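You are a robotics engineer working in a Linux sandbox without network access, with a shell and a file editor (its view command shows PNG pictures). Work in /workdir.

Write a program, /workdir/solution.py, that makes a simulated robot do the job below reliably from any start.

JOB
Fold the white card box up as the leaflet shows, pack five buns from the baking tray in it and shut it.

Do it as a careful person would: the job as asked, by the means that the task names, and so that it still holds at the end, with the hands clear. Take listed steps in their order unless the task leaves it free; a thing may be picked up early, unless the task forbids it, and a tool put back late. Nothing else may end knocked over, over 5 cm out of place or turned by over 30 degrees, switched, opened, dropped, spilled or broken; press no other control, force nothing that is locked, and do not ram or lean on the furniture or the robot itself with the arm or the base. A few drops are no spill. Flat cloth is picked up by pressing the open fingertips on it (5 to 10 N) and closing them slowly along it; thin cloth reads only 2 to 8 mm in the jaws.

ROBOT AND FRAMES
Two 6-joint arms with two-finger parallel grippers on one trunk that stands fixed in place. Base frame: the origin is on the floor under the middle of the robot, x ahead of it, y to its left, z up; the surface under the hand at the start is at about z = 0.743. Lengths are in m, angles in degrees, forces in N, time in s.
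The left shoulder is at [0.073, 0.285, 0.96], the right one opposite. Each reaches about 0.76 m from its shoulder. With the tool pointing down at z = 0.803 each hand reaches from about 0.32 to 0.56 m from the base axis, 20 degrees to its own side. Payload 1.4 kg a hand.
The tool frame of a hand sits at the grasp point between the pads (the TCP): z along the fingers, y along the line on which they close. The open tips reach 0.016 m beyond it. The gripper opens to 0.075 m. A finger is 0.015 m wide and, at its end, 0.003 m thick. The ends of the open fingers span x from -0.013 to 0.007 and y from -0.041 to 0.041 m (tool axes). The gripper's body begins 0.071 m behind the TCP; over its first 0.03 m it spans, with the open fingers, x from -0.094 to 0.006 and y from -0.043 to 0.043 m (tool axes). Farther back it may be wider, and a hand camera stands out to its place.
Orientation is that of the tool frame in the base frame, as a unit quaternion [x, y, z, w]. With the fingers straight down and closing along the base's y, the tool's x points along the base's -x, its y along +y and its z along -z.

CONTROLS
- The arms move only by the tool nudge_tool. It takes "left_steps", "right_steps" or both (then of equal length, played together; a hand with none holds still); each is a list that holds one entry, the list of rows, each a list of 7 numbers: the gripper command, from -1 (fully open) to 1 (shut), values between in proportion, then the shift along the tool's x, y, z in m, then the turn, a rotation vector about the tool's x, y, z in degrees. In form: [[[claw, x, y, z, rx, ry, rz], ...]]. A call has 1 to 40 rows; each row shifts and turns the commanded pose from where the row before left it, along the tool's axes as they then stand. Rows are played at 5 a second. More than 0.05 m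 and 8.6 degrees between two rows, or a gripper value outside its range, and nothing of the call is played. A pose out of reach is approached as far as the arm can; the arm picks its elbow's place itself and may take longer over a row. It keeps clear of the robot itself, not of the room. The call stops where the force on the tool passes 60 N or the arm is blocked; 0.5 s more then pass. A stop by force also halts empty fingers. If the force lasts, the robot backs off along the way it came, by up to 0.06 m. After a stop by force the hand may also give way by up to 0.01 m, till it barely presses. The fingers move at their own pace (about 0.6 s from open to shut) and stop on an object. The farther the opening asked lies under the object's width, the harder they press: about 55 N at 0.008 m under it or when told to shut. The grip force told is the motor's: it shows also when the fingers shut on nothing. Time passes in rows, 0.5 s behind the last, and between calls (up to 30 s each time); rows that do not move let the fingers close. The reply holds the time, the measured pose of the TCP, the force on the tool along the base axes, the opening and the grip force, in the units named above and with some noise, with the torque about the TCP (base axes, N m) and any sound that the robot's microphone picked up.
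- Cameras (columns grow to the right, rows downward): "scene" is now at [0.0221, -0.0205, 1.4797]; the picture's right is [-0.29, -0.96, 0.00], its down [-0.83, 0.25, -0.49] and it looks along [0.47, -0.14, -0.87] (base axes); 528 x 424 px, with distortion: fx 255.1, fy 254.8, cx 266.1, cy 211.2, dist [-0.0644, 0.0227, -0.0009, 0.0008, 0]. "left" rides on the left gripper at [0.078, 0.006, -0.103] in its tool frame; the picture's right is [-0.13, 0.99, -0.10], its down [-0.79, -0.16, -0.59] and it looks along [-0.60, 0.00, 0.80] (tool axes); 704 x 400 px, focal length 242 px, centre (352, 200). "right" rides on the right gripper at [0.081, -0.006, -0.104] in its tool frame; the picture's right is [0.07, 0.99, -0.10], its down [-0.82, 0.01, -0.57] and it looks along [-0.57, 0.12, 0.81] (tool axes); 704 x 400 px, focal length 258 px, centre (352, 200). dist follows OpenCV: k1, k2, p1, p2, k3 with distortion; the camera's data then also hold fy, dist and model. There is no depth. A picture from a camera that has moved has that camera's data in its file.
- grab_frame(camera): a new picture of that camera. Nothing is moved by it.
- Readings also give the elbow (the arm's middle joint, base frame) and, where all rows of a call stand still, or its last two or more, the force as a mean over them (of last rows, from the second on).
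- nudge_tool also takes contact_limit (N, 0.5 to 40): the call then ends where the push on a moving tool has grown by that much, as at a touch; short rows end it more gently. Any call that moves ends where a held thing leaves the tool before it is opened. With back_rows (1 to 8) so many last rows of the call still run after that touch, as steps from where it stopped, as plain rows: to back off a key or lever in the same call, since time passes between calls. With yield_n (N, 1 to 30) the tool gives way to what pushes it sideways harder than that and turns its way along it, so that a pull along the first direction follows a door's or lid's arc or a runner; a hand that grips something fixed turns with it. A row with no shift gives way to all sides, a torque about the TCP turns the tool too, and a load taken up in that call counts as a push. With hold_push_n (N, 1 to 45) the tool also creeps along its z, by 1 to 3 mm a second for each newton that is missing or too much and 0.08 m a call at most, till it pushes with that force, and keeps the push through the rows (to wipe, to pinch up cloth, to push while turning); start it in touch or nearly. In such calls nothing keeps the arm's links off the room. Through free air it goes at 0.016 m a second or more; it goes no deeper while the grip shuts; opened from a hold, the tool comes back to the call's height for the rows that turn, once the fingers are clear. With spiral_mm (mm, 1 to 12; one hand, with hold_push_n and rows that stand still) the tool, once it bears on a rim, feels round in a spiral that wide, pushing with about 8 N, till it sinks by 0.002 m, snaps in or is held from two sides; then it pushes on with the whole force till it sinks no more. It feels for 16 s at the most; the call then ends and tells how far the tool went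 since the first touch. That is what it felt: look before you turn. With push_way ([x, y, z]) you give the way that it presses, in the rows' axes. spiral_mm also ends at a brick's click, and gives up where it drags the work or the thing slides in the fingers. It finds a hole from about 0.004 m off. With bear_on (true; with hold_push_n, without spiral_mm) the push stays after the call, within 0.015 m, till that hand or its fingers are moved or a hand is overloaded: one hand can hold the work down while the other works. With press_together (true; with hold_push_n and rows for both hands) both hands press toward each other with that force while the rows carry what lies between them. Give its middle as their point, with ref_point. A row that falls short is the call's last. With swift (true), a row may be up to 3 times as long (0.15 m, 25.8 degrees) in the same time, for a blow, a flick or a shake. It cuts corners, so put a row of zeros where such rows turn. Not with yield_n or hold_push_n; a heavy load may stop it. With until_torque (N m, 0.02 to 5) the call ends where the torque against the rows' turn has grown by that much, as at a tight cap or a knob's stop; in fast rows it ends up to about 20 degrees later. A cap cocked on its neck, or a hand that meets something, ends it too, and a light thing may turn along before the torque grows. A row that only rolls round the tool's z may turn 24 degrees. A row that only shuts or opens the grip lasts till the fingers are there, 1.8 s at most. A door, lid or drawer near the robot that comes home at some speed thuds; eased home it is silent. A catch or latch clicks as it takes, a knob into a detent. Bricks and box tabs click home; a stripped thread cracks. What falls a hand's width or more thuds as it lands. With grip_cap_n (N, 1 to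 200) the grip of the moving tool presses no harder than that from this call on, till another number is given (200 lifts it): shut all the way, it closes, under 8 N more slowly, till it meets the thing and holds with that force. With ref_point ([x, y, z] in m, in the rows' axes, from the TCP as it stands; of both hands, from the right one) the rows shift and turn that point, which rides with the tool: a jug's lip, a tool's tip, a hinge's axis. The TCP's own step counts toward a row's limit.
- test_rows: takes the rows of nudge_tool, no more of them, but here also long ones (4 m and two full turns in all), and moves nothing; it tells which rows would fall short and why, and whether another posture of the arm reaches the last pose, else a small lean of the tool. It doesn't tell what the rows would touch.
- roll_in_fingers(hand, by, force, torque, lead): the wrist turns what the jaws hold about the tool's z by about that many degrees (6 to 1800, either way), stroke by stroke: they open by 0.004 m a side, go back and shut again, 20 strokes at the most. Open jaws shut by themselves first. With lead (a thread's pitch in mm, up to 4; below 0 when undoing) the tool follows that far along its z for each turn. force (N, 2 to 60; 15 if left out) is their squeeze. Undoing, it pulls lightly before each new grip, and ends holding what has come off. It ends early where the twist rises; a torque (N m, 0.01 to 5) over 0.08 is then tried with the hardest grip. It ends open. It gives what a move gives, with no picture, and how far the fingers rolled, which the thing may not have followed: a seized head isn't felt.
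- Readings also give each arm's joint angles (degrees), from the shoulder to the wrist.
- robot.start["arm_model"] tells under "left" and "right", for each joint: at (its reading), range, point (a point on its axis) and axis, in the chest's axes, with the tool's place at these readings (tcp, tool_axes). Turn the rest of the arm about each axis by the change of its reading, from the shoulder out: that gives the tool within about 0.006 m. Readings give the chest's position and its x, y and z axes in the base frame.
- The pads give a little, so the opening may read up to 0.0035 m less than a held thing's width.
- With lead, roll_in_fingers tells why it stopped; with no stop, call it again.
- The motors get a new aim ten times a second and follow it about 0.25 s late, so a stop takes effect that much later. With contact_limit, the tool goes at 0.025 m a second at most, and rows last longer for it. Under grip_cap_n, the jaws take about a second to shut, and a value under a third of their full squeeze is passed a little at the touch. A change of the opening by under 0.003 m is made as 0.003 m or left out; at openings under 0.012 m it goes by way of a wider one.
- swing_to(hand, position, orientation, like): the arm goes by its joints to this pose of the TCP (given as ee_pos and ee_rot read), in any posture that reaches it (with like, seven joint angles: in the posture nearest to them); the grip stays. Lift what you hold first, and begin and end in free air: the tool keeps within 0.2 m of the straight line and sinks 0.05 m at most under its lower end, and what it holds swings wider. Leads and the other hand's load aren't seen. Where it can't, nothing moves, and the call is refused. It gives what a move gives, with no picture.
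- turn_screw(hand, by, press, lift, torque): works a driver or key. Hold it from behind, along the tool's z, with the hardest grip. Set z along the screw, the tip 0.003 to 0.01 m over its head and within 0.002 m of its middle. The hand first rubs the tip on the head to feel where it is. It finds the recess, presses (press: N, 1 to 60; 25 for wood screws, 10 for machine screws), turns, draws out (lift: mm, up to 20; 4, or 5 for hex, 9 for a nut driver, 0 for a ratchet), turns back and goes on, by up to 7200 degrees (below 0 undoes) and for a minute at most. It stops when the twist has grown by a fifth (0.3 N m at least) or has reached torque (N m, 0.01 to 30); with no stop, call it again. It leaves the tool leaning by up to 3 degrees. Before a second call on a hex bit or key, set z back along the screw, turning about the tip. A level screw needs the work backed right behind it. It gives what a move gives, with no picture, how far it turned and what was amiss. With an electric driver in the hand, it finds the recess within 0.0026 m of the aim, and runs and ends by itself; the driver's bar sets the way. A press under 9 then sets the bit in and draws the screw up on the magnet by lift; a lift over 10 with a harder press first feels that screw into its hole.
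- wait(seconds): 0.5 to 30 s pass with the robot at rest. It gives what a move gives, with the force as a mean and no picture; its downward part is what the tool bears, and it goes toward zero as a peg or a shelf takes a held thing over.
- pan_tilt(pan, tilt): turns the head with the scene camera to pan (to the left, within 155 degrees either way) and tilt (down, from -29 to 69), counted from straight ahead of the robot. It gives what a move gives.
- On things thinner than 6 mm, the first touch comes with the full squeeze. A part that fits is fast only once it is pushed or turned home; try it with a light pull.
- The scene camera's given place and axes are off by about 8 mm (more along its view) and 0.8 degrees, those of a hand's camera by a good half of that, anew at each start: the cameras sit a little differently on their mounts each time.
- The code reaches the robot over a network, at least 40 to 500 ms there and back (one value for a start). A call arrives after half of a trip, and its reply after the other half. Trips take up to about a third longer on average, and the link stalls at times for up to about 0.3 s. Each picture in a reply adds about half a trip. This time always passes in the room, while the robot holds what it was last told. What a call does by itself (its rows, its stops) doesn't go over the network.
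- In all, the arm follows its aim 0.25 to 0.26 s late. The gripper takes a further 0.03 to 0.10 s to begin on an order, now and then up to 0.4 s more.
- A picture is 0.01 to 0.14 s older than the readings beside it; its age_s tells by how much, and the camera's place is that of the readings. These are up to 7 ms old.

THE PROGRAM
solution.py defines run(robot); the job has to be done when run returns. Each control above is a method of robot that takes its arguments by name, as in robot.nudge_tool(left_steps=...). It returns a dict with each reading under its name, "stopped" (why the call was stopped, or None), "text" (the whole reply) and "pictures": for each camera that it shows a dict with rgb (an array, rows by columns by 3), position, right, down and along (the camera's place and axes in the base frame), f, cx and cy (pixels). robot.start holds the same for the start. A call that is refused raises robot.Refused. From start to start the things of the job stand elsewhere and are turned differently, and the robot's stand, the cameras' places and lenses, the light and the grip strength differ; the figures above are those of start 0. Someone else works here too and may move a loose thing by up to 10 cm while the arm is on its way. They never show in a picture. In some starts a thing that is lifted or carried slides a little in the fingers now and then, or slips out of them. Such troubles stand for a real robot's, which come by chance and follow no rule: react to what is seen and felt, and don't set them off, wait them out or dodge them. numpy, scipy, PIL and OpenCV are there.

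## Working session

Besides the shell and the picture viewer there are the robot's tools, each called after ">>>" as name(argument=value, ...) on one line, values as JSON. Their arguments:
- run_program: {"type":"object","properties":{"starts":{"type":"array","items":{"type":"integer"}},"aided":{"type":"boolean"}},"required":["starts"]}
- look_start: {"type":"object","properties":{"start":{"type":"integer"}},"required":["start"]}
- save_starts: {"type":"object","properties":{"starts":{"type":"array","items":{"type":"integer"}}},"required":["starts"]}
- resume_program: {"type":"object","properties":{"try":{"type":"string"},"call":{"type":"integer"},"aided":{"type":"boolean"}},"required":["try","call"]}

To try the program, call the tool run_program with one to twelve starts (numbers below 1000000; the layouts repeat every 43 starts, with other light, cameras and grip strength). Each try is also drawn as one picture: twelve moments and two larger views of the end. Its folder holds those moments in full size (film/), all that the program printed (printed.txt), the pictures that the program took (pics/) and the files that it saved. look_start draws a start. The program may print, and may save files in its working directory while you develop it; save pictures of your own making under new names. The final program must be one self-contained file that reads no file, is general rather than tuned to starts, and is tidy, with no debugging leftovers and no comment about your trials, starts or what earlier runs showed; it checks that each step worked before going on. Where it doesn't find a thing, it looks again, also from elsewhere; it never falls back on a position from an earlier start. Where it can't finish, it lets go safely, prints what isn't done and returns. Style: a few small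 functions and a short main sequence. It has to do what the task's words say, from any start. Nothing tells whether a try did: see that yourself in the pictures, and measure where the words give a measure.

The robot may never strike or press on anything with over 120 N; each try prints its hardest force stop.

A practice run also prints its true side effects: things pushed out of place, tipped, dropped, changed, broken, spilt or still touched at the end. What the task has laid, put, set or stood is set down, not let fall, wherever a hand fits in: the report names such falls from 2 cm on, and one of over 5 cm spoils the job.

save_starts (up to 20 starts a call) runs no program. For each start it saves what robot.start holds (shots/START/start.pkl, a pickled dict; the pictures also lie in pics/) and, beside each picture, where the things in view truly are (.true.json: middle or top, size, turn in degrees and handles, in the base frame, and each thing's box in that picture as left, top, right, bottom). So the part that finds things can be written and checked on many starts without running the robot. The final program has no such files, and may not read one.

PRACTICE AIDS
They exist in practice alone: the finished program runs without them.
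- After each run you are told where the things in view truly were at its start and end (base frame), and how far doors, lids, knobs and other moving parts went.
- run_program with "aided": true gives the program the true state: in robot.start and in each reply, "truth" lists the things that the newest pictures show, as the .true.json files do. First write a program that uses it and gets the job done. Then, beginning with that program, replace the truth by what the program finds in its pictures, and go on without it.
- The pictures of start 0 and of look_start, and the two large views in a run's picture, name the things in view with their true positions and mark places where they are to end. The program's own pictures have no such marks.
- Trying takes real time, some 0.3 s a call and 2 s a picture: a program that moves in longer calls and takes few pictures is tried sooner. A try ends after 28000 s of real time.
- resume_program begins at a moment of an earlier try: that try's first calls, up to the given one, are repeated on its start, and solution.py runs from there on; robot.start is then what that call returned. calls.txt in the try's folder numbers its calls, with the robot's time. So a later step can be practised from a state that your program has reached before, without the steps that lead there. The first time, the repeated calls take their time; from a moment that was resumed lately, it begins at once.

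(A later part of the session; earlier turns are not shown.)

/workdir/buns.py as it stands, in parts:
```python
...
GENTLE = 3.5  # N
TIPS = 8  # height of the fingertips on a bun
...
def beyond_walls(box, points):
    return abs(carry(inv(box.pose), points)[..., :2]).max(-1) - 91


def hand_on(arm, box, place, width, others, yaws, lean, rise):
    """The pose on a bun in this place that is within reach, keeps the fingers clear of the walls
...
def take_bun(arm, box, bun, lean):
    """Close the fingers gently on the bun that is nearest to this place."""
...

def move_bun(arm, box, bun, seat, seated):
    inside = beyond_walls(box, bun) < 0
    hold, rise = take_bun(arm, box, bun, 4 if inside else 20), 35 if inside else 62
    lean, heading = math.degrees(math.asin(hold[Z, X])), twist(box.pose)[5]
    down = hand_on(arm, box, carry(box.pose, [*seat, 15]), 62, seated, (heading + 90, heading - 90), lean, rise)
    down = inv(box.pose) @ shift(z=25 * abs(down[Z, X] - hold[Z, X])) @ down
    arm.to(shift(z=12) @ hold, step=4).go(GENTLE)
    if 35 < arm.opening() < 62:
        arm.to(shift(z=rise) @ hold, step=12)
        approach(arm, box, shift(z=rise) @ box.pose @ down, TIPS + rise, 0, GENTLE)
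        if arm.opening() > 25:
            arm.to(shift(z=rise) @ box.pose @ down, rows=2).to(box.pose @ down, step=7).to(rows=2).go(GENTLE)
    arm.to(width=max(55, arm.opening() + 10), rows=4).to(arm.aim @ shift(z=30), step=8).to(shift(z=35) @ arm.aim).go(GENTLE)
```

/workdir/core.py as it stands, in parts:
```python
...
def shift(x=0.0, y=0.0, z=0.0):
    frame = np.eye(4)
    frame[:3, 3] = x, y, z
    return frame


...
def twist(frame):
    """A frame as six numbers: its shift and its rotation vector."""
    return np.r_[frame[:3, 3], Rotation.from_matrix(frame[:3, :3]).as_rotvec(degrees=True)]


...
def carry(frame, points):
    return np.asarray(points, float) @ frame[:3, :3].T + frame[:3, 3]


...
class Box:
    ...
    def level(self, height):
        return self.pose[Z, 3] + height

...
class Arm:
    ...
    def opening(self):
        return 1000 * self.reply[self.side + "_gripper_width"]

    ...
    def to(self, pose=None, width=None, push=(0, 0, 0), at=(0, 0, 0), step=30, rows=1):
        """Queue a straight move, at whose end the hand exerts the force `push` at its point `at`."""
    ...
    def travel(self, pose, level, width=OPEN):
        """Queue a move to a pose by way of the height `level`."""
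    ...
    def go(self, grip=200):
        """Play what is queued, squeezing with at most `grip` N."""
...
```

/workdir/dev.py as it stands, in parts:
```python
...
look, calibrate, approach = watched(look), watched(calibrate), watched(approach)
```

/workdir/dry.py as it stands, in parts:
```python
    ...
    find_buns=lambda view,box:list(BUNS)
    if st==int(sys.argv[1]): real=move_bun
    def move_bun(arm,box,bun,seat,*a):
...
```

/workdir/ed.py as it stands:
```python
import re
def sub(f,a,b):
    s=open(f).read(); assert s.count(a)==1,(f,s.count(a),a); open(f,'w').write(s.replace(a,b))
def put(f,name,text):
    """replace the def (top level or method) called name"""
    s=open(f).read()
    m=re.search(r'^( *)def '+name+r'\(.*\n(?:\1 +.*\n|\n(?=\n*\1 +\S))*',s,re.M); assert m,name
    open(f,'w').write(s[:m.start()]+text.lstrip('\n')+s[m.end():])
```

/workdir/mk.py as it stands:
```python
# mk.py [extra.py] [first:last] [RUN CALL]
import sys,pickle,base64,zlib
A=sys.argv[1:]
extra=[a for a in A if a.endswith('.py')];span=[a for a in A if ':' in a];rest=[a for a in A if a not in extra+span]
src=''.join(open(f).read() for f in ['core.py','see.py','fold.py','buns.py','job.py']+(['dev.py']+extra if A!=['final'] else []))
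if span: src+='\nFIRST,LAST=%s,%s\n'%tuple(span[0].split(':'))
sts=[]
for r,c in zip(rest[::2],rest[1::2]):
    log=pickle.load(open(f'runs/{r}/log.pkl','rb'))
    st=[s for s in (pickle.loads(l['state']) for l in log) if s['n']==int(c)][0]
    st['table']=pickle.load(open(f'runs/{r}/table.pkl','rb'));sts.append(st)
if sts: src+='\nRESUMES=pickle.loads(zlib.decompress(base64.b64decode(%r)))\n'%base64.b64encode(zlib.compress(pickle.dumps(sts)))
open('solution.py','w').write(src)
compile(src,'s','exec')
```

```bash
cd /workdir && python3 - <<'E'
from ed import *
put('buns.py','move_bun','''
def move_bun(arm, box, bun, seat, seated):
    """Set a bun down on its seat, or back in its place if the way there is barred."""
    inside = beyond_walls(box, bun) < 0
    hold, rise = take_bun(arm, box, bun, 4 if inside else 20), 35 if inside else 62
    lean, heading = math.degrees(math.asin(hold[Z, X])), twist(box.pose)[5]
    down = hand_on(arm, box, carry(box.pose, [*seat, 15]), 62, seated, (heading + 90, heading - 90), lean, rise)
    down = inv(box.pose) @ shift(z=25 * abs(down[Z, X] - hold[Z, X])) @ down
    arm.to(shift(z=12) @ hold, step=4).go(GENTLE)
    if 35 < arm.opening() < 62:
        with suppress(Failed):
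            approach(arm.to(shift(z=rise) @ hold, step=12), box, shift(z=rise) @ box.pose @ down, TIPS + rise, 0, GENTLE)
            hold = box.pose @ down
        arm.travel(shift(z=rise) @ hold, box.level(TIPS + rise), 0).go(GENTLE)
    if arm.opening() > 20:
        arm.to(hold, step=7).to(rows=2).go(GENTLE)
    arm.to(width=max(55, arm.opening() + 10), rows=4).to(arm.aim @ shift(z=30), step=8).to(shift(z=35) @ arm.aim).go(GENTLE)
''')
E
python3 dry.py 0 2 7 8 10 12 20 28 33 37; python3 mk.py
```

```text
0 984 427; 2 993 431; 7 970 423; 8 987 430; 10 986 430; 12 982 427; 20 988 430; 28 996 431; 33 985 430; 37 1001 431; 
```

>>> run_program(starts=[0,2,7,8,12,28,33,37], aided=true)

```text
start 0: the program ran to its end; ended at 342 s after 265 calls; force stops 0; side effects: none; picture: runs/083_start0/film.png
truly, at the start (base frame, m): white card box middle [0.449, 0.038, 0.744], turned -4.0 degrees; bun middle [0.418, -0.237, 0.759], turned -158.0 degrees; white card box inside top [0.449, 0.04, 0.746], turned -4.0 degrees; bun middle [0.327, -0.416, 0.759], turned 102.0 degrees; bun middle [0.479, -0.296, 0.759], turned 156.0 degrees; bun middle [0.349, -0.343, 0.759], turned -112.0 degrees; bun middle [0.258, -0.351, 0.759], turned -38.0 degrees; baking tray middle [0.371, -0.322, 0.748], turned 125.0 degrees; white card box left side middle [0.333, 0.045, 0.744], turned to 0.0 degrees (shut 90.0, open 0.0); white card box left front ear middle [0.326, -0.077, 0.744], turned to -0.0 degrees (shut 90.0, open 0.0); white card box left back ear middle [0.341, 0.166, 0.744], turned to 0.0 degrees (shut 90.0, open 0.0); white card box front wall middle [0.442, -0.083, 0.744], turned to -0.0 degrees (shut 90.0, open 0.0); white card box wall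 top middle [0.44, -0.111, 0.744], turned to -0.0 degrees (shut 90.0, open 0.0); white card box inner wall middle [0.438, -0.138, 0.744], turned to 0.0 degrees (shut 90.0, open 0.0); white card box back wall middle [0.457, 0.159, 0.744], turned to -0.0 degrees (shut 90.0, open 0.0); white card box right side middle [0.565, 0.031, 0.744], turned to 0.0 degrees (shut 90.0, open 0.0)
truly, at the end (base frame, m): white card box middle [0.402, 0.224, 0.745], turned -6.0 degrees; bun middle [0.418, -0.237, 0.759], turned -158.0 degrees; white card box inside top [0.402, 0.226, 0.746], turned -6.0 degrees; bun middle [0.327, -0.416, 0.759], turned 102.0 degrees; bun middle [0.479, -0.296, 0.759], turned 156.0 degrees; bun middle [0.349, -0.343, 0.759], turned -112.0 degrees; bun middle [0.258, -0.351, 0.759], turned -38.0 degrees; baking tray middle [0.371, -0.322, 0.748], turned 125.0 degrees; white card box back wall middle [0.415, 0.345, 0.745], turned to 0.0 degrees (shut 90.0, open 0.0); white card box left side middle [0.307, 0.234, 0.769], turned to 79.5 degrees (shut 90.0, open 0.0); white card box right back ear middle [0.529, 0.332, 0.75], turned to 0.0 degrees (shut 90.0, open 0.0)
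truly, parts that move: white card box left side turns from 90 (shut) to 0 (open) degrees: 0 at the start, 0 to 136.9 on the way, 79.5 at the end; white card box left front ear turns from 90 (shut) to 0 (open) degrees: -0 at the start, -5.1 to -0 on the way, -0.6 at the end; white card box left back ear turns from 90 (shut) to 0 (open) degrees: 0 at the start, -5.1 to 0 on the way, -0.6 at the end; white card box front wall turns from 90 (shut) to 0 (open) degrees: -0 at the start, -0 to 0.1 on the way, 0 at the end; white card box wall top turns from 90 (shut) to 0 (open) degrees: -0 at the start, -0 to -0 on the way, -0 at the end; white card box inner wall turns from 90 (shut) to 0 (open) degrees: 0 at the start, 0 to 0 on the way, -0 at the end; white card box back wall turns from 90 (shut) to 0 (open) degrees: -0 at the start, -0 to 0.1 on the way, 0 at the end; white card box right side turns from 90 (shut) to 0 (open) degrees: 0 at the start, 0 to 29.9 on the way, 14.1 at the end
Trying to raise the sides: the left arm was stopped on its way.
Trying to raise the sides: the left arm was stopped on its way.
Trying to raise the sides: the left arm was stopped on its way.

start 2: the program ran to its end; ended at 147 s after 124 calls; force stops 0; side effects: none; picture: runs/083_start2/film.png
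truly, at the start (base frame, m): white card box middle [0.338, 0.261, 0.738], turned 18.0 degrees; bun middle [0.283, -0.158, 0.752], turned -118.0 degrees; white card box inside top [0.338, 0.263, 0.739], turned 18.0 degrees; bun middle [0.338, -0.207, 0.752], turned 149.0 degrees; bun middle [0.46, -0.077, 0.752], turned 33.0 degrees; bun middle [0.383, -0.115, 0.752], turned -21.0 degrees; bun middle [0.409, -0.028, 0.752], turned -152.0 degrees; baking tray middle [0.378, -0.099, 0.741], turned 137.0 degrees; white card box left front ear middle [0.265, 0.11, 0.738], turned to -0.0 degrees (shut 90.0, open 0.0); white card box front wall middle [0.375, 0.146, 0.738], turned to -0.0 degrees (shut 90.0, open 0.0); white card box wall top middle [0.383, 0.119, 0.738], turned to -0.0 degrees (shut 90.0, open 0.0); white card box inner wall middle [0.392, 0.093, 0.738], turned to 0.0 degrees (shut 90.0, open 0.0); white card box left side middle [0.228, 0.226, 0.738], turned to 0.0 degrees (shut 90.0, open 0.0); white card box right front ear middle [0.486, 0.18, 0.738], turned to -0.0 degrees (shut 90.0, open 0.0); white card box right side middle [0.449, 0.297, 0.738], turned to 0.0 degrees (shut 90.0, open 0.0); white card box left back ear middle [0.191, 0.342, 0.738], turned to 0.0 degrees (shut 90.0, open 0.0)
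truly, at the end (base frame, m): white card box middle [0.377, 0.281, 0.738], turned 17.0 degrees; white card box inside top [0.376, 0.282, 0.739], turned 17.0 degrees; white card box lid middle [0.306, 0.507, 0.738], turned to 0.0 degrees (shut 90.0, open 0.0); white card box left lid wing middle [0.204, 0.479, 0.738], turned to 0.0 degrees (shut 90.0, open 0.0); white card box lid flap middle [0.273, 0.614, 0.738], turned to 0.0 degrees (shut 90.0, open 0.0); white card box back wall middle [0.341, 0.396, 0.738], turned to -0.0 degrees (shut 90.0, open 0.0); white card box left back ear middle [0.23, 0.362, 0.738], turned to 0.1 degrees (shut 90.0, open 0.0); white card box right lid wing middle [0.407, 0.542, 0.738], turned to 0.0 degrees (shut 90.0, open 0.0); white card box right back ear middle [0.452, 0.43, 0.738], turned to 0.1 degrees (shut 90.0, open 0.0); white card box left side middle [0.266, 0.246, 0.738], turned to 0.1 degrees (shut 90.0, open 0.0); white card box right side middle [0.488, 0.315, 0.738], turned to 0.0 degrees (shut 90.0, open 0.0)
truly, parts that move: white card box left front ear turns from 90 (shut) to 0 (open) degrees: -0 at the start, -0 to -0 on the way, 0 at the end; white card box front wall turns from 90 (shut) to 0 (open) degrees: -0 at the start, -0 to -0 on the way, 0 at the end; white card box wall top turns from 90 (shut) to 0 (open) degrees: -0 at the start, -0 to -0 on the way, -0 at the end; white card box inner wall turns from 90 (shut) to 0 (open) degrees: 0 at the start, 0 to 0 on the way, -0 at the end; white card box left side turns from 90 (shut) to 0 (open) degrees: 0 at the start, 0 to 0.1 on the way, 0.1 at the end; white card box right front ear turns from 90 (shut) to 0 (open) degrees: -0 at the start, -0 to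 0.1 on the way, 0.1 at the end; white card box right side turns from 90 (shut) to 0 (open) degrees: 0 at the start, 0 to 0 on the way, 0 at the end; white card box left back ear turns from 90 (shut) to 0 (open) degrees: 0 at the start, 0 to 0.1 on the way, 0.1 at the end
Trying to raise the sides: the left arm has no room for its work.
Trying to raise the sides: the left arm has no room for its work.
Trying to raise the sides: the left arm has no room for its work.

start 7: the program ran to its end; ended at 281 s after 252 calls; force stops 0; side effects: none; picture: runs/083_start7/film.png
truly, at the start (base frame, m): white card box middle [0.414, 0.245, 0.733], turned -1.0 degrees; bun middle [0.472, -0.262, 0.748], turned 77.0 degrees; white card box inside top [0.414, 0.246, 0.734], turned -1.0 degrees; bun middle [0.467, -0.172, 0.748], turned -101.0 degrees; bun middle [0.406, -0.224, 0.748], turned 42.0 degrees; bun middle [0.528, -0.089, 0.748], turned -33.0 degrees; bun middle [0.431, -0.041, 0.748], turned 81.0 degrees; white card box front wall middle [0.412, 0.123, 0.733], turned to -0.0 degrees (shut 90.0, open 0.0); white card box left front ear middle [0.296, 0.124, 0.733], turned to -0.0 degrees (shut 90.0, open 0.0); white card box wall top middle [0.412, 0.096, 0.733], turned to -0.0 degrees (shut 90.0, open 0.0); baking tray middle [0.461, -0.153, 0.736], turned -12.0 degrees; white card box inner wall middle [0.412, 0.068, 0.733], turned to 0.0 degrees (shut 90.0, open 0.0); white card box left side middle [0.297, 0.246, 0.733], turned to 0.0 degrees (shut 90.0, open 0.0); white card box right front ear middle [0.528, 0.121, 0.733], turned to -0.0 degrees (shut 90.0, open 0.0); white card box right side middle [0.53, 0.243, 0.733],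 turned to 0.0 degrees (shut 90.0, open 0.0); white card box back wall middle [0.415, 0.366, 0.733], turned to -0.0 degrees (shut 90.0, open 0.0)
truly, at the end (base frame, m): white card box middle [0.394, 0.231, 0.733], turned -1.0 degrees; bun middle [0.472, -0.262, 0.748], turned 77.0 degrees; white card box inside top [0.394, 0.233, 0.734], turned -1.0 degrees; bun middle [0.406, -0.224, 0.748], turned 42.0 degrees; bun middle [0.431, -0.041, 0.748], turned 81.0 degrees; white card box back wall middle [0.395, 0.352, 0.733], turned to 0.0 degrees (shut 90.0, open 0.0); white card box left side middle [0.298, 0.232, 0.757], turned to 79.7 degrees (shut 90.0, open 0.0); white card box right back ear middle [0.51, 0.351, 0.738], turned to 0.0 degrees (shut 90.0, open 0.0); white card box right side middle [0.509, 0.23, 0.738], turned to 12.5 degrees (shut 90.0, open 0.0); white card box left front ear middle [0.297, 0.109, 0.757], turned to 0.0 degrees (shut 90.0, open 0.0)
truly, parts that move: white card box front wall turns from 90 (shut) to 0 (open) degrees: -0 at the start, -0 to 0.2 on the way, 0.1 at the end; white card box left front ear turns from 90 (shut) to 0 (open) degrees: -0 at the start, -8.2 to -0 on the way, 0 at the end; white card box wall top turns from 90 (shut) to 0 (open) degrees: -0 at the start, -0 to -0 on the way, -0 at the end; white card box inner wall turns from 90 (shut) to 0 (open) degrees: 0 at the start, 0 to 0 on the way, -0 at the end; white card box left side turns from 90 (shut) to 0 (open) degrees: 0 at the start, 0 to 138.5 on the way, 79.7 at the end; white card box right front ear turns from 90 (shut) to 0 (open) degrees: -0 at the start, -0 to -0 on the way, 0 at the end; white card box right side turns from 90 (shut) to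 0 (open) degrees: 0 at the start, 0 to 28.3 on the way, 12.5 at the end; white card box back wall turns from 90 (shut) to 0 (open) degrees: -0 at the start, -0.2 to -0 on the way, 0 at the end
Trying to raise the sides: the left arm was stopped on its way.
Trying to raise the sides: the left arm was stopped on its way.
Trying to raise the sides: the left arm was stopped on its way.

start 8: the program ran to its end; ended at 336 s after 258 calls; force stops 0; side effects: none; picture: runs/083_start8/film.png
truly, at the start (base frame, m): white card box middle [0.441, 0.195, 0.743], turned 11.0 degrees; bun middle [0.519, -0.124, 0.759], turned -74.0 degrees; white card box inside top [0.44, 0.196, 0.744], turned 11.0 degrees; bun middle [0.367, -0.158, 0.759], turned 98.0 degrees; bun middle [0.461, -0.17, 0.759], turned 111.0 degrees; bun middle [0.408, -0.231, 0.759], turned -46.0 degrees; bun middle [0.565, -0.178, 0.759], turned 106.0 degrees; white card box left front ear middle [0.35, 0.052, 0.743], turned to -0.0 degrees (shut 90.0, open 0.0); white card box left side middle [0.327, 0.173, 0.743], turned to 0.0 degrees (shut 90.0, open 0.0); white card box front wall middle [0.463, 0.075, 0.743], turned to -0.0 degrees (shut 90.0, open 0.0); white card box wall top middle [0.469, 0.048, 0.743], turned to -0.0 degrees (shut 90.0, open 0.0); white card box inner wall middle [0.474, 0.021, 0.743], turned to 0.0 degrees (shut 90.0, open 0.0); white card box left back ear middle [0.304, 0.291, 0.743], turned to 0.0 degrees (shut 90.0, open 0.0); white card box back wall middle [0.418, 0.314, 0.743], turned to -0.0 degrees (shut 90.0, open 0.0); baking tray middle [0.467, -0.178, 0.746], turned 107.0 degrees; white card box right front ear middle [0.578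, 0.096, 0.743], turned to -0.0 degrees (shut 90.0, open 0.0)
truly, at the end (base frame, m): white card box middle [0.396, 0.233, 0.743], turned -2.0 degrees; white card box inside top [0.397, 0.234, 0.744], turned -2.0 degrees; bun middle [0.461, -0.17, 0.759], turned 111.0 degrees; bun middle [0.408, -0.231, 0.759], turned -46.0 degrees; bun middle [0.565, -0.178, 0.759], turned 106.0 degrees; white card box left back ear middle [0.305, 0.356, 0.767], turned to 0.4 degrees (shut 90.0, open 0.0); white card box back wall middle [0.4, 0.354, 0.743], turned to -0.0 degrees (shut 90.0, open 0.0); white card box left side middle [0.302, 0.235, 0.767], turned to 82.1 degrees (shut 90.0, open 0.0); white card box right back ear middle [0.516, 0.35, 0.743], turned to 0.0 degrees (shut 90.0, open 0.0); white card box right side middle [0.513, 0.229, 0.743], turned to 0.9 degrees (shut 90.0, open 0.0); baking tray middle [0.467, -0.178, 0.746], turned 107.0 degrees
truly, parts that move: white card box left front ear turns from 90 (shut) to 0 (open) degrees: -0 at the start, -11.4 to 0.4 on the way, 0.4 at the end; white card box left side turns from 90 (shut) to 0 (open) degrees: 0 at the start, 0 to 139.9 on the way, 82.1 at the end; white card box front wall turns from 90 (shut) to 0 (open) degrees: -0 at the start, -0 to 0.1 on the way, 0 at the end; white card box wall top turns from 90 (shut) to 0 (open) degrees: -0 at the start, -0 to -0 on the way, -0 at the end; white card box inner wall turns from 90 (shut) to 0 (open) degrees: 0 at the start, 0 to 0 on the way, -0 at the end; white card box left back ear turns from 90 (shut) to 0 (open) degrees: 0 at the start, -11.4 to 0.4 on the way, 0.4 at the end; white card box back wall turns from 90 (shut) to 0 (open) degrees: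 -0 at the start, -0 to 0.1 on the way, -0 at the end; white card box right front ear turns from 90 (shut) to 0 (open) degrees: -0 at the start, -0 to 0.2 on the way, 0.2 at the end
Trying to raise the sides: the left arm was stopped on its way.
Trying to raise the sides: the left arm was stopped on its way.
Trying to raise the sides: the left arm was stopped on its way.

start 12: the program ran to its end; ended at 47 s after 46 calls; force stops 0; side effects: none; picture: runs/083_start12/film.png
truly, at the start (base frame, m): white card box middle [0.513, 0.114, 0.745], turned 1.0 degrees; bun middle [0.351, -0.337, 0.761], turned -146.0 degrees; white card box inside top [0.513, 0.116, 0.746], turned 1.0 degrees; bun middle [0.573, -0.303, 0.761], turned -84.0 degrees; bun middle [0.526, -0.385, 0.761], turned 159.0 degrees; bun middle [0.37, -0.269, 0.761], turned -118.0 degrees; bun middle [0.447, -0.32, 0.761], turned 73.0 degrees; white card box left front ear middle [0.4, -0.011, 0.745], turned to -0.0 degrees (shut 90.0, open 0.0); white card box left side middle [0.397, 0.111, 0.745], turned to 0.0 degrees (shut 90.0, open 0.0); white card box left back ear middle [0.395, 0.232, 0.745], turned to 0.0 degrees (shut 90.0, open 0.0); white card box front wall middle [0.516, -0.007, 0.745], turned to -0.0 degrees (shut 90.0, open 0.0); white card box wall top middle [0.517, -0.035, 0.745], turned to -0.0 degrees (shut 90.0, open 0.0); white card box inner wall middle [0.518, -0.062, 0.745], turned to 0.0 degrees (shut 90.0, open 0.0); white card box back wall middle [0.511, 0.235, 0.745], turned to -0.0 degrees (shut 90.0, open 0.0); white card box left lid wing middle [0.402, 0.352, 0.745], turned to 0.0 degrees (shut 90.0, open 0.0); baking tray middle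 [0.459, -0.329, 0.749], turned -104.0 degrees
truly, at the end (base frame, m): white card box middle [0.513, 0.114, 0.745], turned 1.0 degrees; bun middle [0.351, -0.337, 0.761], turned -146.0 degrees; white card box inside top [0.513, 0.116, 0.746], turned 1.0 degrees; bun middle [0.573, -0.303, 0.761], turned -84.0 degrees; bun middle [0.526, -0.385, 0.761], turned 159.0 degrees; bun middle [0.37, -0.269, 0.761], turned -118.0 degrees; bun middle [0.447, -0.32, 0.761], turned 73.0 degrees; white card box left lid wing middle [0.402, 0.352, 0.745], turned to 0.0 degrees (shut 90.0, open 0.0); white card box lid flap middle [0.505, 0.463, 0.745], turned to 0.0 degrees (shut 90.0, open 0.0); baking tray middle [0.459, -0.329, 0.749], turned -104.0 degrees; white card box lid middle [0.508, 0.351, 0.745], turned to 0.0 degrees (shut 90.0, open 0.0); white card box left back ear middle [0.395, 0.232, 0.745], turned to 0.0 degrees (shut 90.0, open 0.0); white card box back wall middle [0.511, 0.235, 0.745], turned to -0.0 degrees (shut 90.0, open 0.0); white card box right lid wing middle [0.614, 0.357, 0.745], turned to 0.0 degrees (shut 90.0, open 0.0)
truly, parts that move: white card box left front ear turns from 90 (shut) to 0 (open) degrees: -0 at the start, -0 to -0 on the way, -0 at the end; white card box left side turns from 90 (shut) to 0 (open) degrees: 0 at the start, 0 to 0 on the way, 0 at the end; white card box left back ear turns from 90 (shut) to 0 (open) degrees: 0 at the start, 0 to 0 on the way, 0 at the end; white card box front wall turns from 90 (shut) to 0 (open) degrees: -0 at the start, -0 to -0 on the way, -0 at the end; white card box wall top turns from 90 (shut) to 0 (open) degrees: -0 at the start, -0 to -0 on the way, -0 at the end; white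 card box inner wall turns from 90 (shut) to 0 (open) degrees: 0 at the start, 0 to 0 on the way, 0 at the end; white card box back wall turns from 90 (shut) to 0 (open) degrees: -0 at the start, -0 to -0 on the way, -0 at the end; white card box left lid wing turns from 90 (shut) to 0 (open) degrees: 0 at the start, 0 to 0 on the way, 0 at the end
Trying to fetch the blank: the flat box is not to be seen.
Trying to fetch the blank: the flat box is not to be seen.
Trying to fetch the blank: the flat box is not to be seen.

start 28: the program ran to its end; ended at 406 s after 275 calls; force stops 0; side effects: bun box hangs over the edge; picture: runs/083_start28/film.png
truly, at the start (base frame, m): white card box middle [0.538, 0.15, 0.745], turned 36.0 degrees; bun middle [0.583, -0.141, 0.76], turned 67.0 degrees; white card box inside top [0.537, 0.151, 0.747], turned 36.0 degrees; bun middle [0.672, -0.111, 0.76], turned -2.0 degrees; bun middle [0.481, -0.098, 0.76], turned -98.0 degrees; bun middle [0.652, -0.204, 0.76], turned 14.0 degrees; bun middle [0.48, -0.166, 0.76], turned 115.0 degrees; white card box left back ear middle [0.373, 0.179, 0.745], turned to 0.0 degrees (shut 90.0, open 0.0); white card box left lid wing middle [0.31, 0.281, 0.745], turned to 0.0 degrees (shut 90.0, open 0.0); white card box left side middle [0.444, 0.081, 0.745], turned to 0.0 degrees (shut 90.0, open 0.0); white card box back wall middle [0.466, 0.248, 0.745], turned to -0.0 degrees (shut 90.0, open 0.0); white card box lid middle [0.398, 0.341, 0.745], turned to -0.0 degrees (shut 90.0, open 0.0); white card box left front ear middle [0.516, -0.017, 0.745], turned to -0.0 degrees (shut 90.0, open 0.0); white card box lid flap middle [0.332, 0.431, 0.745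], turned to -0.0 degrees (shut 90.0, open 0.0); white card box right back ear middle [0.56, 0.316, 0.745], turned to 0.0 degrees (shut 90.0, open 0.0); white card box front wall middle [0.609, 0.052, 0.745], turned to -0.0 degrees (shut 90.0, open 0.0)
truly, at the end (base frame, m): white card box middle [0.428, 0.23, 0.745], turned -6.0 degrees; bun middle [0.583, -0.141, 0.76], turned 67.0 degrees; white card box inside top [0.429, 0.231, 0.747], turned -6.0 degrees; bun middle [0.672, -0.111, 0.76], turned -2.0 degrees; bun middle [0.481, -0.098, 0.76], turned -98.0 degrees; bun middle [0.652, -0.204, 0.76], turned 14.0 degrees; bun middle [0.48, -0.166, 0.76], turned 115.0 degrees; white card box left back ear middle [0.346, 0.359, 0.769], turned to 0.4 degrees (shut 90.0, open 0.0); white card box lid middle [0.452, 0.466, 0.745], turned to 0.0 degrees (shut 90.0, open 0.0); white card box back wall middle [0.441, 0.35, 0.745], turned to -0.0 degrees (shut 90.0, open 0.0); white card box left side middle [0.334, 0.239, 0.77], turned to 82.1 degrees (shut 90.0, open 0.0); white card box right back ear middle [0.556, 0.338, 0.748], turned to 0.3 degrees (shut 90.0, open 0.0); white card box left front ear middle [0.322, 0.117, 0.77], turned to 0.5 degrees (shut 90.0, open 0.0)
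truly, parts that move: white card box left back ear turns from 90 (shut) to 0 (open) degrees: 0 at the start, -11.7 to 0.4 on the way, 0.4 at the end; white card box left lid wing turns from 90 (shut) to 0 (open) degrees: 0 at the start, 0 to 0 on the way, -0 at the end; white card box left side turns from 90 (shut) to 0 (open) degrees: 0 at the start, 0 to 140 on the way, 82.1 at the end; white card box back wall turns from 90 (shut) to 0 (open) degrees: -0 at the start, -0 to 0.1 on the way, -0 at the end; white card box lid turns from 90 (shut) to 0 (open) degrees: -0 at the start, -0.1 to -0 on the way, 0 at the end; white card box left front ear turns from 90 (shut) to 0 (open) degrees: -0 at the start, -11.7 to 0.5 on the way, 0.5 at the end; white card box lid flap turns from 90 (shut) to 0 (open) degrees: -0 at the start, -0 to -0 on the way, -0 at the end; white card box right back ear turns from 90 (shut) to 0 (open) degrees: 0 at the start, 0 to 0.3 on the way, 0.3 at the end
Trying to raise the sides: the left arm was stopped on its way.
Trying to raise the sides: the left arm was stopped on its way.
Trying to raise the sides: the left arm was stopped on its way.

start 33: the program ran to its end; ended at 49 s after 46 calls; force stops 0; side effects: none; picture: runs/083_start33/film.png
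truly, at the start (base frame, m): white card box middle [0.28, 0.274, 0.735], turned 4.0 degrees; bun middle [0.473, -0.156, 0.75], turned 114.0 degrees; white card box inside top [0.28, 0.276, 0.736], turned 4.0 degrees; bun middle [0.317, -0.146, 0.75], turned -9.0 degrees; bun middle [0.378, -0.103, 0.75], turned 118.0 degrees; bun middle [0.477, -0.078, 0.75], turned -139.0 degrees; bun middle [0.307, -0.082, 0.75], turned 109.0 degrees; white card box front wall middle [0.289, 0.153, 0.735], turned to -0.0 degrees (shut 90.0, open 0.0); white card box wall top middle [0.291, 0.125, 0.735], turned to -0.0 degrees (shut 90.0, open 0.0); white card box inner wall middle [0.292, 0.098, 0.735], turned to -0.0 degrees (shut 90.0, open 0.0); white card box right front ear middle [0.404, 0.16, 0.735], turned to -0.0 degrees (shut 90.0, open 0.0); white card box right side middle [0.396, 0.282, 0.735], turned to 0.0 degrees (shut 90.0, open 0.0); white card box back wall middle [0.272, 0.395, 0.735], turned to -0.0 degrees (shut 90.0, open 0.0); baking tray middle [0.394, -0.105, 0.738], turned -90.0 degrees; white card box right back ear middle [0.388, 0.403, 0.735], turned to 0.0 degrees (shut 90.0, open 0.0)
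truly, at the end (base frame, m): white card box middle [0.28, 0.274, 0.735], turned 4.0 degrees; bun middle [0.473, -0.156, 0.75], turned 114.0 degrees; white card box inside top [0.28, 0.276, 0.736], turned 4.0 degrees; bun middle [0.317, -0.146, 0.75], turned -9.0 degrees; bun middle [0.378, -0.103, 0.75], turned 118.0 degrees; bun middle [0.477, -0.078, 0.75], turned -139.0 degrees; bun middle [0.307, -0.082, 0.75], turned 109.0 degrees; white card box lid middle [0.264, 0.511, 0.735], turned to 0.0 degrees (shut 90.0, open 0.0); white card box back wall middle [0.272, 0.395, 0.735], turned to -0.0 degrees (shut 90.0, open 0.0); white card box right lid wing middle [0.37, 0.522, 0.735], turned to 0.0 degrees (shut 90.0, open 0.0); white card box right back ear middle [0.388, 0.403, 0.735], turned to 0.0 degrees (shut 90.0, open 0.0); white card box right side middle [0.396, 0.282, 0.735], turned to 0.0 degrees (shut 90.0, open 0.0); white card box front wall middle [0.289, 0.153, 0.735], turned to -0.0 degrees (shut 90.0, open 0.0); white card box right front ear middle [0.404, 0.16, 0.735], turned to -0.0 degrees (shut 90.0, open 0.0); white card box wall top middle [0.291, 0.125, 0.735], turned to -0.0 degrees (shut 90.0, open 0.0)
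truly, parts that move: white card box front wall turns from 90 (shut) to 0 (open) degrees: -0 at the start, -0 to -0 on the way, -0 at the end; white card box wall top turns from 90 (shut) to 0 (open) degrees: -0 at the start, -0 to -0 on the way, -0 at the end; white card box inner wall turns from 90 (shut) to 0 (open) degrees: -0 at the start, -0 to -0 on the way, -0 at the end; white card box right front ear turns from 90 (shut) to 0 (open) degrees: -0 at the start, -0 to -0 on the way, -0 at the end; white card box right side turns from 90 (shut) to 0 (open) degrees: 0 at the start, 0 to 0 on the way, 0 at the end; white card box back wall turns from 90 (shut) to 0 (open) degrees: -0 at the start, -0 to -0 on the way, -0 at the end; white card box right back ear turns from 90 (shut) to 0 (open) degrees: 0 at the start, 0 to 0 on the way, 0 at the end; white card box lid turns from 90 (shut) to 0 (open) degrees: 0 at the start, 0 to 0 on the way, 0 at the end
Trying to fetch the blank: the flat box is not to be seen.
Trying to fetch the blank: the flat box is not to be seen.
Trying to fetch the blank: the flat box is not to be seen.

start 37: the program ran to its end; ended at 362 s after 262 calls; force stops 1, the hardest at 60 N; side effects: none; picture: runs/083_start37/film.png
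truly, at the start (base frame, m): white card box middle [0.503, 0.263, 0.732], turned 18.0 degrees; bun middle [0.595, -0.169, 0.746], turned -44.0 degrees; white card box inside top [0.503, 0.265, 0.733], turned 18.0 degrees; bun middle [0.635, -0.246, 0.746], turned 8.0 degrees; bun middle [0.693, -0.196, 0.746], turned 80.0 degrees; bun middle [0.528, -0.106, 0.746], turned -162.0 degrees; bun middle [0.575, -0.05, 0.746], turned 12.0 degrees; white card box left front ear middle [0.431, 0.111, 0.732], turned to -0.0 degrees (shut 90.0, open 0.0); white card box left side middle [0.393, 0.227, 0.732], turned to 0.0 degrees (shut 90.0, open 0.0); white card box front wall middle [0.541, 0.148, 0.732], turned to -0.0 degrees (shut 90.0, open 0.0); white card box wall top middle [0.549, 0.121, 0.732], turned to -0.0 degrees (shut 90.0, open 0.0); white card box inner wall middle [0.558, 0.095, 0.732], turned to 0.0 degrees (shut 90.0, open 0.0); white card box left back ear middle [0.356, 0.342, 0.732], turned to 0.0 degrees (shut 90.0, open 0.0); baking tray middle [0.598, -0.149, 0.735], turned 42.0 degrees; white card box back wall middle [0.466, 0.378, 0.732], turned to -0.0 degrees (shut 90.0, open 0.0)
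truly, at the end (base frame, m): white card box middle [0.398, 0.233, 0.732], turned -2.0 degrees; bun middle [0.595, -0.169, 0.746], turned -44.0 degrees; white card box inside top [0.398, 0.235, 0.733], turned -2.0 degrees; bun middle [0.635, -0.246, 0.746], turned 8.0 degrees; bun middle [0.693, -0.196, 0.746], turned 80.0 degrees; bun middle [0.528, -0.106, 0.746], turned -162.0 degrees; white card box back wall middle [0.401, 0.354, 0.732], turned to -0.0 degrees (shut 90.0, open 0.0); white card box left side middle [0.302, 0.236, 0.756], turned to 79.8 degrees (shut 90.0, open 0.0); white card box right back ear middle [0.517, 0.35, 0.734], turned to 0.1 degrees (shut 90.0, open 0.0); white card box right side middle [0.514, 0.23, 0.734], turned to 5.7 degrees (shut 90.0, open 0.0); white card box left front ear middle [0.298, 0.113, 0.756], turned to -0.4 degrees (shut 90.0, open 0.0)
truly, parts that move: white card box left front ear turns from 90 (shut) to 0 (open) degrees: -0 at the start, -6.1 to -0 on the way, -0.4 at the end; white card box left side turns from 90 (shut) to 0 (open) degrees: 0 at the start, 0 to 137.2 on the way, 79.8 at the end; white card box front wall turns from 90 (shut) to 0 (open) degrees: -0 at the start, -0 to 0.1 on the way, 0 at the end; white card box wall top turns from 90 (shut) to 0 (open) degrees: -0 at the start, -0 to -0 on the way, -0 at the end; white card box inner wall turns from 90 (shut) to 0 (open) degrees: 0 at the start, 0 to 0 on the way, -0 at the end; white card box left back ear turns from 90 (shut) to 0 (open) degrees: 0 at the start, -6.1 to 0.1 on the way, -0.4 at the end; white card box back wall turns from 90 (shut) to 0 (open) degrees: -0 at the start, -0.1 to -0 on the way, -0 at the end; white card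 box left lid wing turns from 90 (shut) to 0 (open) degrees: 0 at the start, 0 to 0 on the way, 0 at the end
Trying to raise the sides: the left arm was stopped on its way.
Trying to raise the sides: the left arm was stopped on its way.
Trying to raise the sides: the left arm was stopped on its way.
```

```bash
cd /workdir; for s in 7 37 2; do echo == $s; grep -B3 -m2 '!! FAILED' runs/083_start$s/notes.txt | cut -c1-330; done; head -12 runs/083_start12/notes.txt | cut -c1-200; ls runs/075_start7; diff <(sed -n '/def command/,/return pose/p' core.py) <(sed -n '/def command/,/return pose/p' old/v4/core.py)
```

```text
== 7
155 169s l [101  43  -4] err [-2 -2 -7 -1  0  1] w 57.0/54 F[ 9 -1 41] g18 | Rs13
157 170s l [99 44 -2] err [-3 -1 -8 -1  0  1] w 56.8/53 F[ 4 -1 41] g16 | Rs18
159 172s l [117  45  17] err [16  0  9 -1 -4  0] w 53.6/53 | 411 244 733 -1 Rs6 stops so far: 1 stopped in row 3 (left hand): the arm was blocked (hand on something outside); the commanded pose is now the measured one
!! FAILED the left arm was stopped on its way ['raise_the_sides:988', 'crease:738', 'lever:717', 'go:276', 'fail:154']
--
199 224s l [101  43  -4] err [-2 -2 -8  0  1  1] w 57.7/54 F[ 9 -1 40] g17 | Rs20 stops so far: 1
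201 225s l [99 42 -2] err [-3 -3 -8 -1  1  1] w 57.3/54 F[11  0 41] g16 | Rs25 stops so far: 1
203 227s l [116  45  16] err [14  0  7  0 -4  0] w 54.3/53 | 406 230 733 0 Rs10 stops so far: 2 stopped in row 3 (left hand): the arm was blocked (hand on something outside); the commanded pose is now the measured one
!! FAILED the left arm was stopped on its way ['raise_the_sides:988', 'crease:738', 'lever:717', 'go:276', 'fail:154']
== 37
37 62s l [-118   22   -5] err [-7  7 -3  1  1  0] w 74.6/75 F[-9  0 43] g0 |
39 65s l [-116   21   -4] err [-9  6 -2  1  1  0] w 72.2/55 F[-12  -3  40] g11 |
41 67s l [-110   15    2] err [-2  0  2  0  0  0] w 64.8/60 | stops so far: 1, the hardest at 60 N stopped in row 3 (left hand): the force on the tool passed its limit at 60 N (the readings are from after the stop); the commanded pose is now the measured one
!! FAILED the left arm was stopped on its way ['raise_the_sides:985', 'crease:738', 'lever:717', 'go:276', 'fail:154']
--
202 273s l [101  44  -4] err [-2 -1 -5  0  0  1] w 57.8/54 F[ 4 -1 42] g22 | Rs9 stops so far: 1, the hardest at 60 N
204 274s l [100  43  -2] err [-3 -2 -6 -1  1  1] w 57.6/54 F[ 1  0 42] g21 | Rs14 stops so far: 1, the hardest at 60 N
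206 276s l [113  46  10] err [10  1  5  0 -3  1] w 53.8/54 | 402 233 732 -1 Rs3 stops so far: 2, the hardest at 60 N stopped in row 3 (left hand): the arm was blocked (hand on something outside); the commanded pose is now the measured one
!! FAILED the left arm was stopped on its way ['raise_the_sides:988', 'crease:738', 'lever:717', 'go:276', 'fail:154']
== 2
64 79s l [-112   14   22] err [-1 -2 -1  0  0  0] w 74.7/75 |
    approach 0.91 pose err [ 2.  -4.5  0.6  0.9] off [-0.  -0.  -0.  -0.1  0.3 -0. ]
   TEST left hand would fall short: row 6, 7 (row 6: the arm would meet the robot's body; short by 0.02 m and 4.0 degrees; no clear posture reaches the last pose from here; it does with the tool turned by [-10.0, 28.0, 5.0] degrees about the base axes)
!! FAILED the left arm has no room for its work ['raise_the_sides:985', 'crease:738', 'lever:715', 'go:269', 'fail:154']
--
86 103s l [-110   16   23] err [1 0 0 0 0 0] w 74.7/75 |
    approach 0.90 pose err [ 1.4 -5.4  0.6  0.6] off [-0.   0.   0.  -0.1  0.3  0. ]
   TEST left hand would fall short: row 6, 7 (row 6: the arm would meet the robot's body; short by 0.02 m and 4.0 degrees; no clear posture reaches the last pose from here; it does with the tool turned by [-10.0, 28.0, 5.0] degrees about the base axes)
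!! FAILED the left arm has no room for its work ['raise_the_sides:985', 'crease:738', 'lever:715', 'go:269', 'fail:154']
1 pan_ | 513 114 745 1
3 6s l [247 498 959] err [-3 -2 -1  0  0  0] w 75.0/75 |
5 8s r [ 251 -498  961] err [1 2 1 0 0 0] w 75.0/75 |
!! FAILED the flat box is not to be seen ['fetch_the_blank:965']
8 11s r [ 941 -561  221] err [0 0 0 0 0 0] w 75.0/75 |
10 13s l [115  -4 218] err [0 0 0 0 0 0] w 75.0/75 |
12 15s r [ 942 -562  271] err [ 1 -1  0  0  0  0] w 75.0/75 |
14 16s r [ 944 -564  217] err [ 2 -1 -3  0  0  0] w 75.0/75 |
16 18s l [115  -2 271] err [0 2 3 1 0 0] w 75.0/75 |
18 20s l [115   1 220] err [0 2 1 0 0 0] w 75.0/75 |
!! FAILED the flat box is not to be seen ['fetch_the_blank:965']
21 23s r [ 944 -564  215] err [0 0 0 0 0 0] w 75.0/75 |
calls.txt
film
film.png
log.pkl
notes.txt
pics
printed.txt
solution.py
table.pkl
7c7
<             pose = self.forward(q - self.offsets + self.lag + beyond / max(1, abs(beyond).max() / 24))
---
>             pose = self.forward(q - self.offsets + self.lag + beyond / max(1, norm(beyond @ levers[..., 3]) / 165))
```

```bash
cd /workdir && diff runs/075_start7/solution.py runs/083_start7/solution.py | cut -c1-220 | head -60; python3 strokes.py 075_start7; python3 strokes.py 083_start7
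```

```text
220c220
<             pose = self.forward(q - self.offsets + self.lag + beyond / max(1, abs(beyond).max() / 24, norm(beyond @ levers[..., 3]) / 170))
---
>             pose = self.forward(q - self.offsets + self.lag + beyond / max(1, abs(beyond).max() / 24))
820,822c820,823
<     for width, press, grip in (22, 20, 30), (15, 30, 30), (0, 42, 8), (0, 47, 5), (0, 47, 12), (0, 47, 4):
<         arm.to(hand(-2, 10, 0, max(width, 10), 27), width, (0, 0, -press), (94, 0, 87), rows=5).go(grip)
<     arm.to().to(width=25, rows=3).to(shift(z=60) @ arm.aim).go(8)
---
>     for width, press in [(22, 20), (15, 24)] + [(0, 14), (13, 23), (0, 14), (13, 27), (10, 42), (0, 42), (0, 14), (13, 27)] * 12:
>         if not arm.clicked:
>             arm.to(hand(-2, 12, 0, max(width - 3, 10), 27), width, (0, 0, -press), (94, 0, 87), rows=5).go(30)
>     arm.to().to(width=36, rows=3).to(shift(z=60) @ arm.aim).go(8)
937a939
>     """Set a bun down on its seat, or back in its place if the way there is barred."""
945,948c947,952
<         arm.to(shift(z=rise) @ hold, step=12)
<         approach(arm, box, shift(z=rise) @ box.pose @ down, TIPS + rise, 0, GENTLE)
<         if arm.opening() > 25:
<             arm.to(shift(z=rise) @ box.pose @ down, rows=2).to(box.pose @ down, step=7).to(rows=2).go(GENTLE)
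---
>         with suppress(Failed):
>             approach(arm.to(shift(z=rise) @ hold, step=12), box, shift(z=rise) @ box.pose @ down, TIPS + rise, 0, GENTLE)
>             hold = box.pose @ down
>         arm.travel(shift(z=rise) @ hold, box.level(TIPS + rise), 0).go(GENTLE)
>     if arm.opening() > 20:
>         arm.to(hold, step=7).to(rows=2).go(GENTLE)
1123c1127
< RESUME = None
---
> RESUME, RESUMES = None, []
1200c1204
<                     words[1:] = [f"{r['t']:.0f}s", side[0], np.round(p[:3, 3]).astype(int), "err", np.round(np.r_[(p - g)[:3, 3], twist(p @ inv(g))[3:]]).astype(int), f"w {a.opening():.1f}/{a.width:.0f}"]
---
>                     words[1:] = [f"{r['t']:.0f}s", side[0], np.round(p[:3, 3]).astype(int), "err", np.round(np.r_[(p - g)[:3, 3], twist(p @ inv(g))[3:]]).astype(int), f"w {a.opening():.1f}/{a.width:.0f}"] + ([f"F{np.ro
1216a1221,1223
>     global RESUME
>     if RESUMES:
>         RESUME = min(RESUMES, key=lambda s: abs(s["start"]["t"] - robot.start["t"]))
1258c1265
<     if len(TROUBLES) > 2 or arms[0].reply["t"] > 1700:
---
>     if len(TROUBLES) > 2 or arms[0].reply["t"] > 3000:
## 0 fetch_the_blank call 6 box 414 245 733 -1
## 1 calibrate_the_left_arm call 17 box 414 245 733 -1
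19 Ls 74/0(8) 66/0(12) 66/4(10) 66/8(9) 66/14(6) 65/20(5) 64/27(3) -> 22
48 Ls 75/22(10) 62/22(5) 59/42(0) 56/56(-3) 52/66(-3) 74/33(-3) 74/33(-2) -> 33
69 Ls 74/33(10) 60/34(3) 55/55(-2) 49/71(-3) 35/97(-7) 16/120(-8) 75/64(0) -> 64
99 Ls 75/64(10) 52/73(-1) 38/109(-8) 30/136(-7) 26/140(-6) 26/141(-4) 74/81(0) -> 81
122 Rs 73/0(-4) 59/0(-1) 57/5(0) 56/9(0) 56/13(0) 56/18(-1) 55/25(-1) -> 19
151 Rs 75/19(-6) 62/19(-10) 60/38(-12) 57/52(-10) 54/63(-10) 75/32(0) 75/32(1) -> 32
172 Rs 75/32(-6) 62/32(-10) 58/53(-13) 50/67(-11) 43/75(-7) 43/76(-4) 75/40(0) -> 40
195 Rs 75/40(-4) 58/44(-11) 40/80(-19) 21/114(-17) 17/128(-10) 17/128(-8) 75/72(-1) -> 72
218 Rs 75/72(-2) 52/74(-11) 38/114(-14) 31/135(-12) 29/135(-8) 29/135(-8) 75/79(0) -> 79 76
## 2 raise_the_sides call 239 box 403 233 733 1 Ls80 Rs79
## 3 calibrate_the_right_arm call 250 box 403 233 733 1 Ls?80 Rs?79
## 4 fold_the_ears call 312 box 402 229 733 0 Ls81 Rs79 LF82 RF82 LB86 RB87
314 iw 74/2+0(0) 66/2+0(-4) 64/2+2(-6) 64/4+4(-6) 63/7+7(-6) 63/9+9(-7) 62/13+13(-7) -> 14 9
343 iw 75/14+13(-2) 60/14+13(-8) 58/28+5(-7) 56/35+10(-7) 54/45+10(-7) 75/21+10(0) 75/21+10(0) -> 21 17
364 iw 75/21+10(-2) 60/21+10(-8) 54/40+3(-7) 51/47+6(-4) 48/60+4(-4) 75/30+4(1) 75/30+4(1) -> 30
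385 iw 75/30+4(-1) 59/31+4(-8) 54/52+2(-8) 46/70+5(-10) 38/81+12(-10) 75/42+12(1) 75/42+12(1) -> 42 38
406 iw 75/42+12(-1) 52/49+12(-11) 34/78+9(-14) 21/103+17(-13) 15/128+17(-9) 15/128+17(-7) 75/72+6(-1) -> 72 75
429 iw 74/72+6(1) 70/72+6(-2) 61/83+9(-7) 54/83+6(1) 50/88+10(-2) 45/110+12(-3) 40/122+12(-4) -> 77
458 fw 75/2(-2) 64/2(-7) 61/2(-6) 61/5(-6) 61/8(-6) 60/13(-7) 60/19(-7) -> 13 19
487 fw 75/13(-2) 59/13(-8) 58/28(-7) 55/38(-6) 52/45(-4) 74/20(0) 74/20(-2) -> 20 27
## 5 crease_the_front call 506 box 401 237 733 0 Ls81 Rs79 LF82 RF80 LB86 RB87 fw20 wt6 iw77
522 fw 75/20(-3) 75/20(0) 75/23(3) 75/28(8) 75/36(12) 75/53(6) 75/57(7) -> 53
!! FAILED the tabs did not click home ['lock_the_front:1020']
614 iw 75/73+38(-1) 75/73+38(0) 75/73+38(3) 75/72+37(4) 75/71+36(6) 75/70+36(5) 75/68+35(5) -> 74 70
!! FAILED the tabs did not click home ['lock_the_front:1020']
706 iw 75/73+38(-3) 75/73+38(0) 75/73+38(3) 75/72+38(4) 75/71+37(5) 75/70+37(5) 75/69+36(4) -> 73 70
!! FAILED the tabs did not click home ['lock_the_front:1020']
## 0 fetch_the_blank call 6 box 414 245 733 -1
## 1 calibrate_the_left_arm call 17 box 414 245 733 -1
19 Ls 74/0(10) 71/0(13) 66/2(9) 66/6(8) 61/6(4) 55/6(1) 50/6(0) -> 6
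48 Ls 75/6(11) 65/6(10) 65/4(9) 64/8(8) 64/12(5) 64/18(4) 63/26(2) -> 21
77 Ls 75/21(9) 63/21(2) 60/42(-3) 57/56(-4) 54/67(-5) 75/34(-3) 75/34(-1) -> 34
98 Ls 75/34(11) 60/35(5) 54/57(-1) 49/73(-2) 33/100(-7) 15/123(-8) 75/66(0) -> 66
121 Ls 75/66(10) 56/69(2) 38/109(-8) 30/136(-6) 27/138(-4) 27/138(-3) 75/80(-1) -> 80
!! FAILED the left arm was stopped on its way ['raise_the_sides:988', 'crease:738', 'lever:717', 'go:276', 'fail:154']
144 Rs 73/0(-4) 63/0(0) 58/4(-1) 58/9(-1) 57/13(-2) 57/18(-3) 54/6(16) -> 6 0
!! FAILED the left arm was stopped on its way ['raise_the_sides:988', 'crease:738', 'lever:717', 'go:276', 'fail:154']
188 Rs 73/6(-3) 62/6(-1) 58/11(-1) 58/15(-1) 58/20(-2) 57/25(-3) 54/10(14) -> 10 0
!! FAILED the left arm was stopped on its way ['raise_the_sides:988', 'crease:738', 'lever:717', 'go:276', 'fail:154']
```

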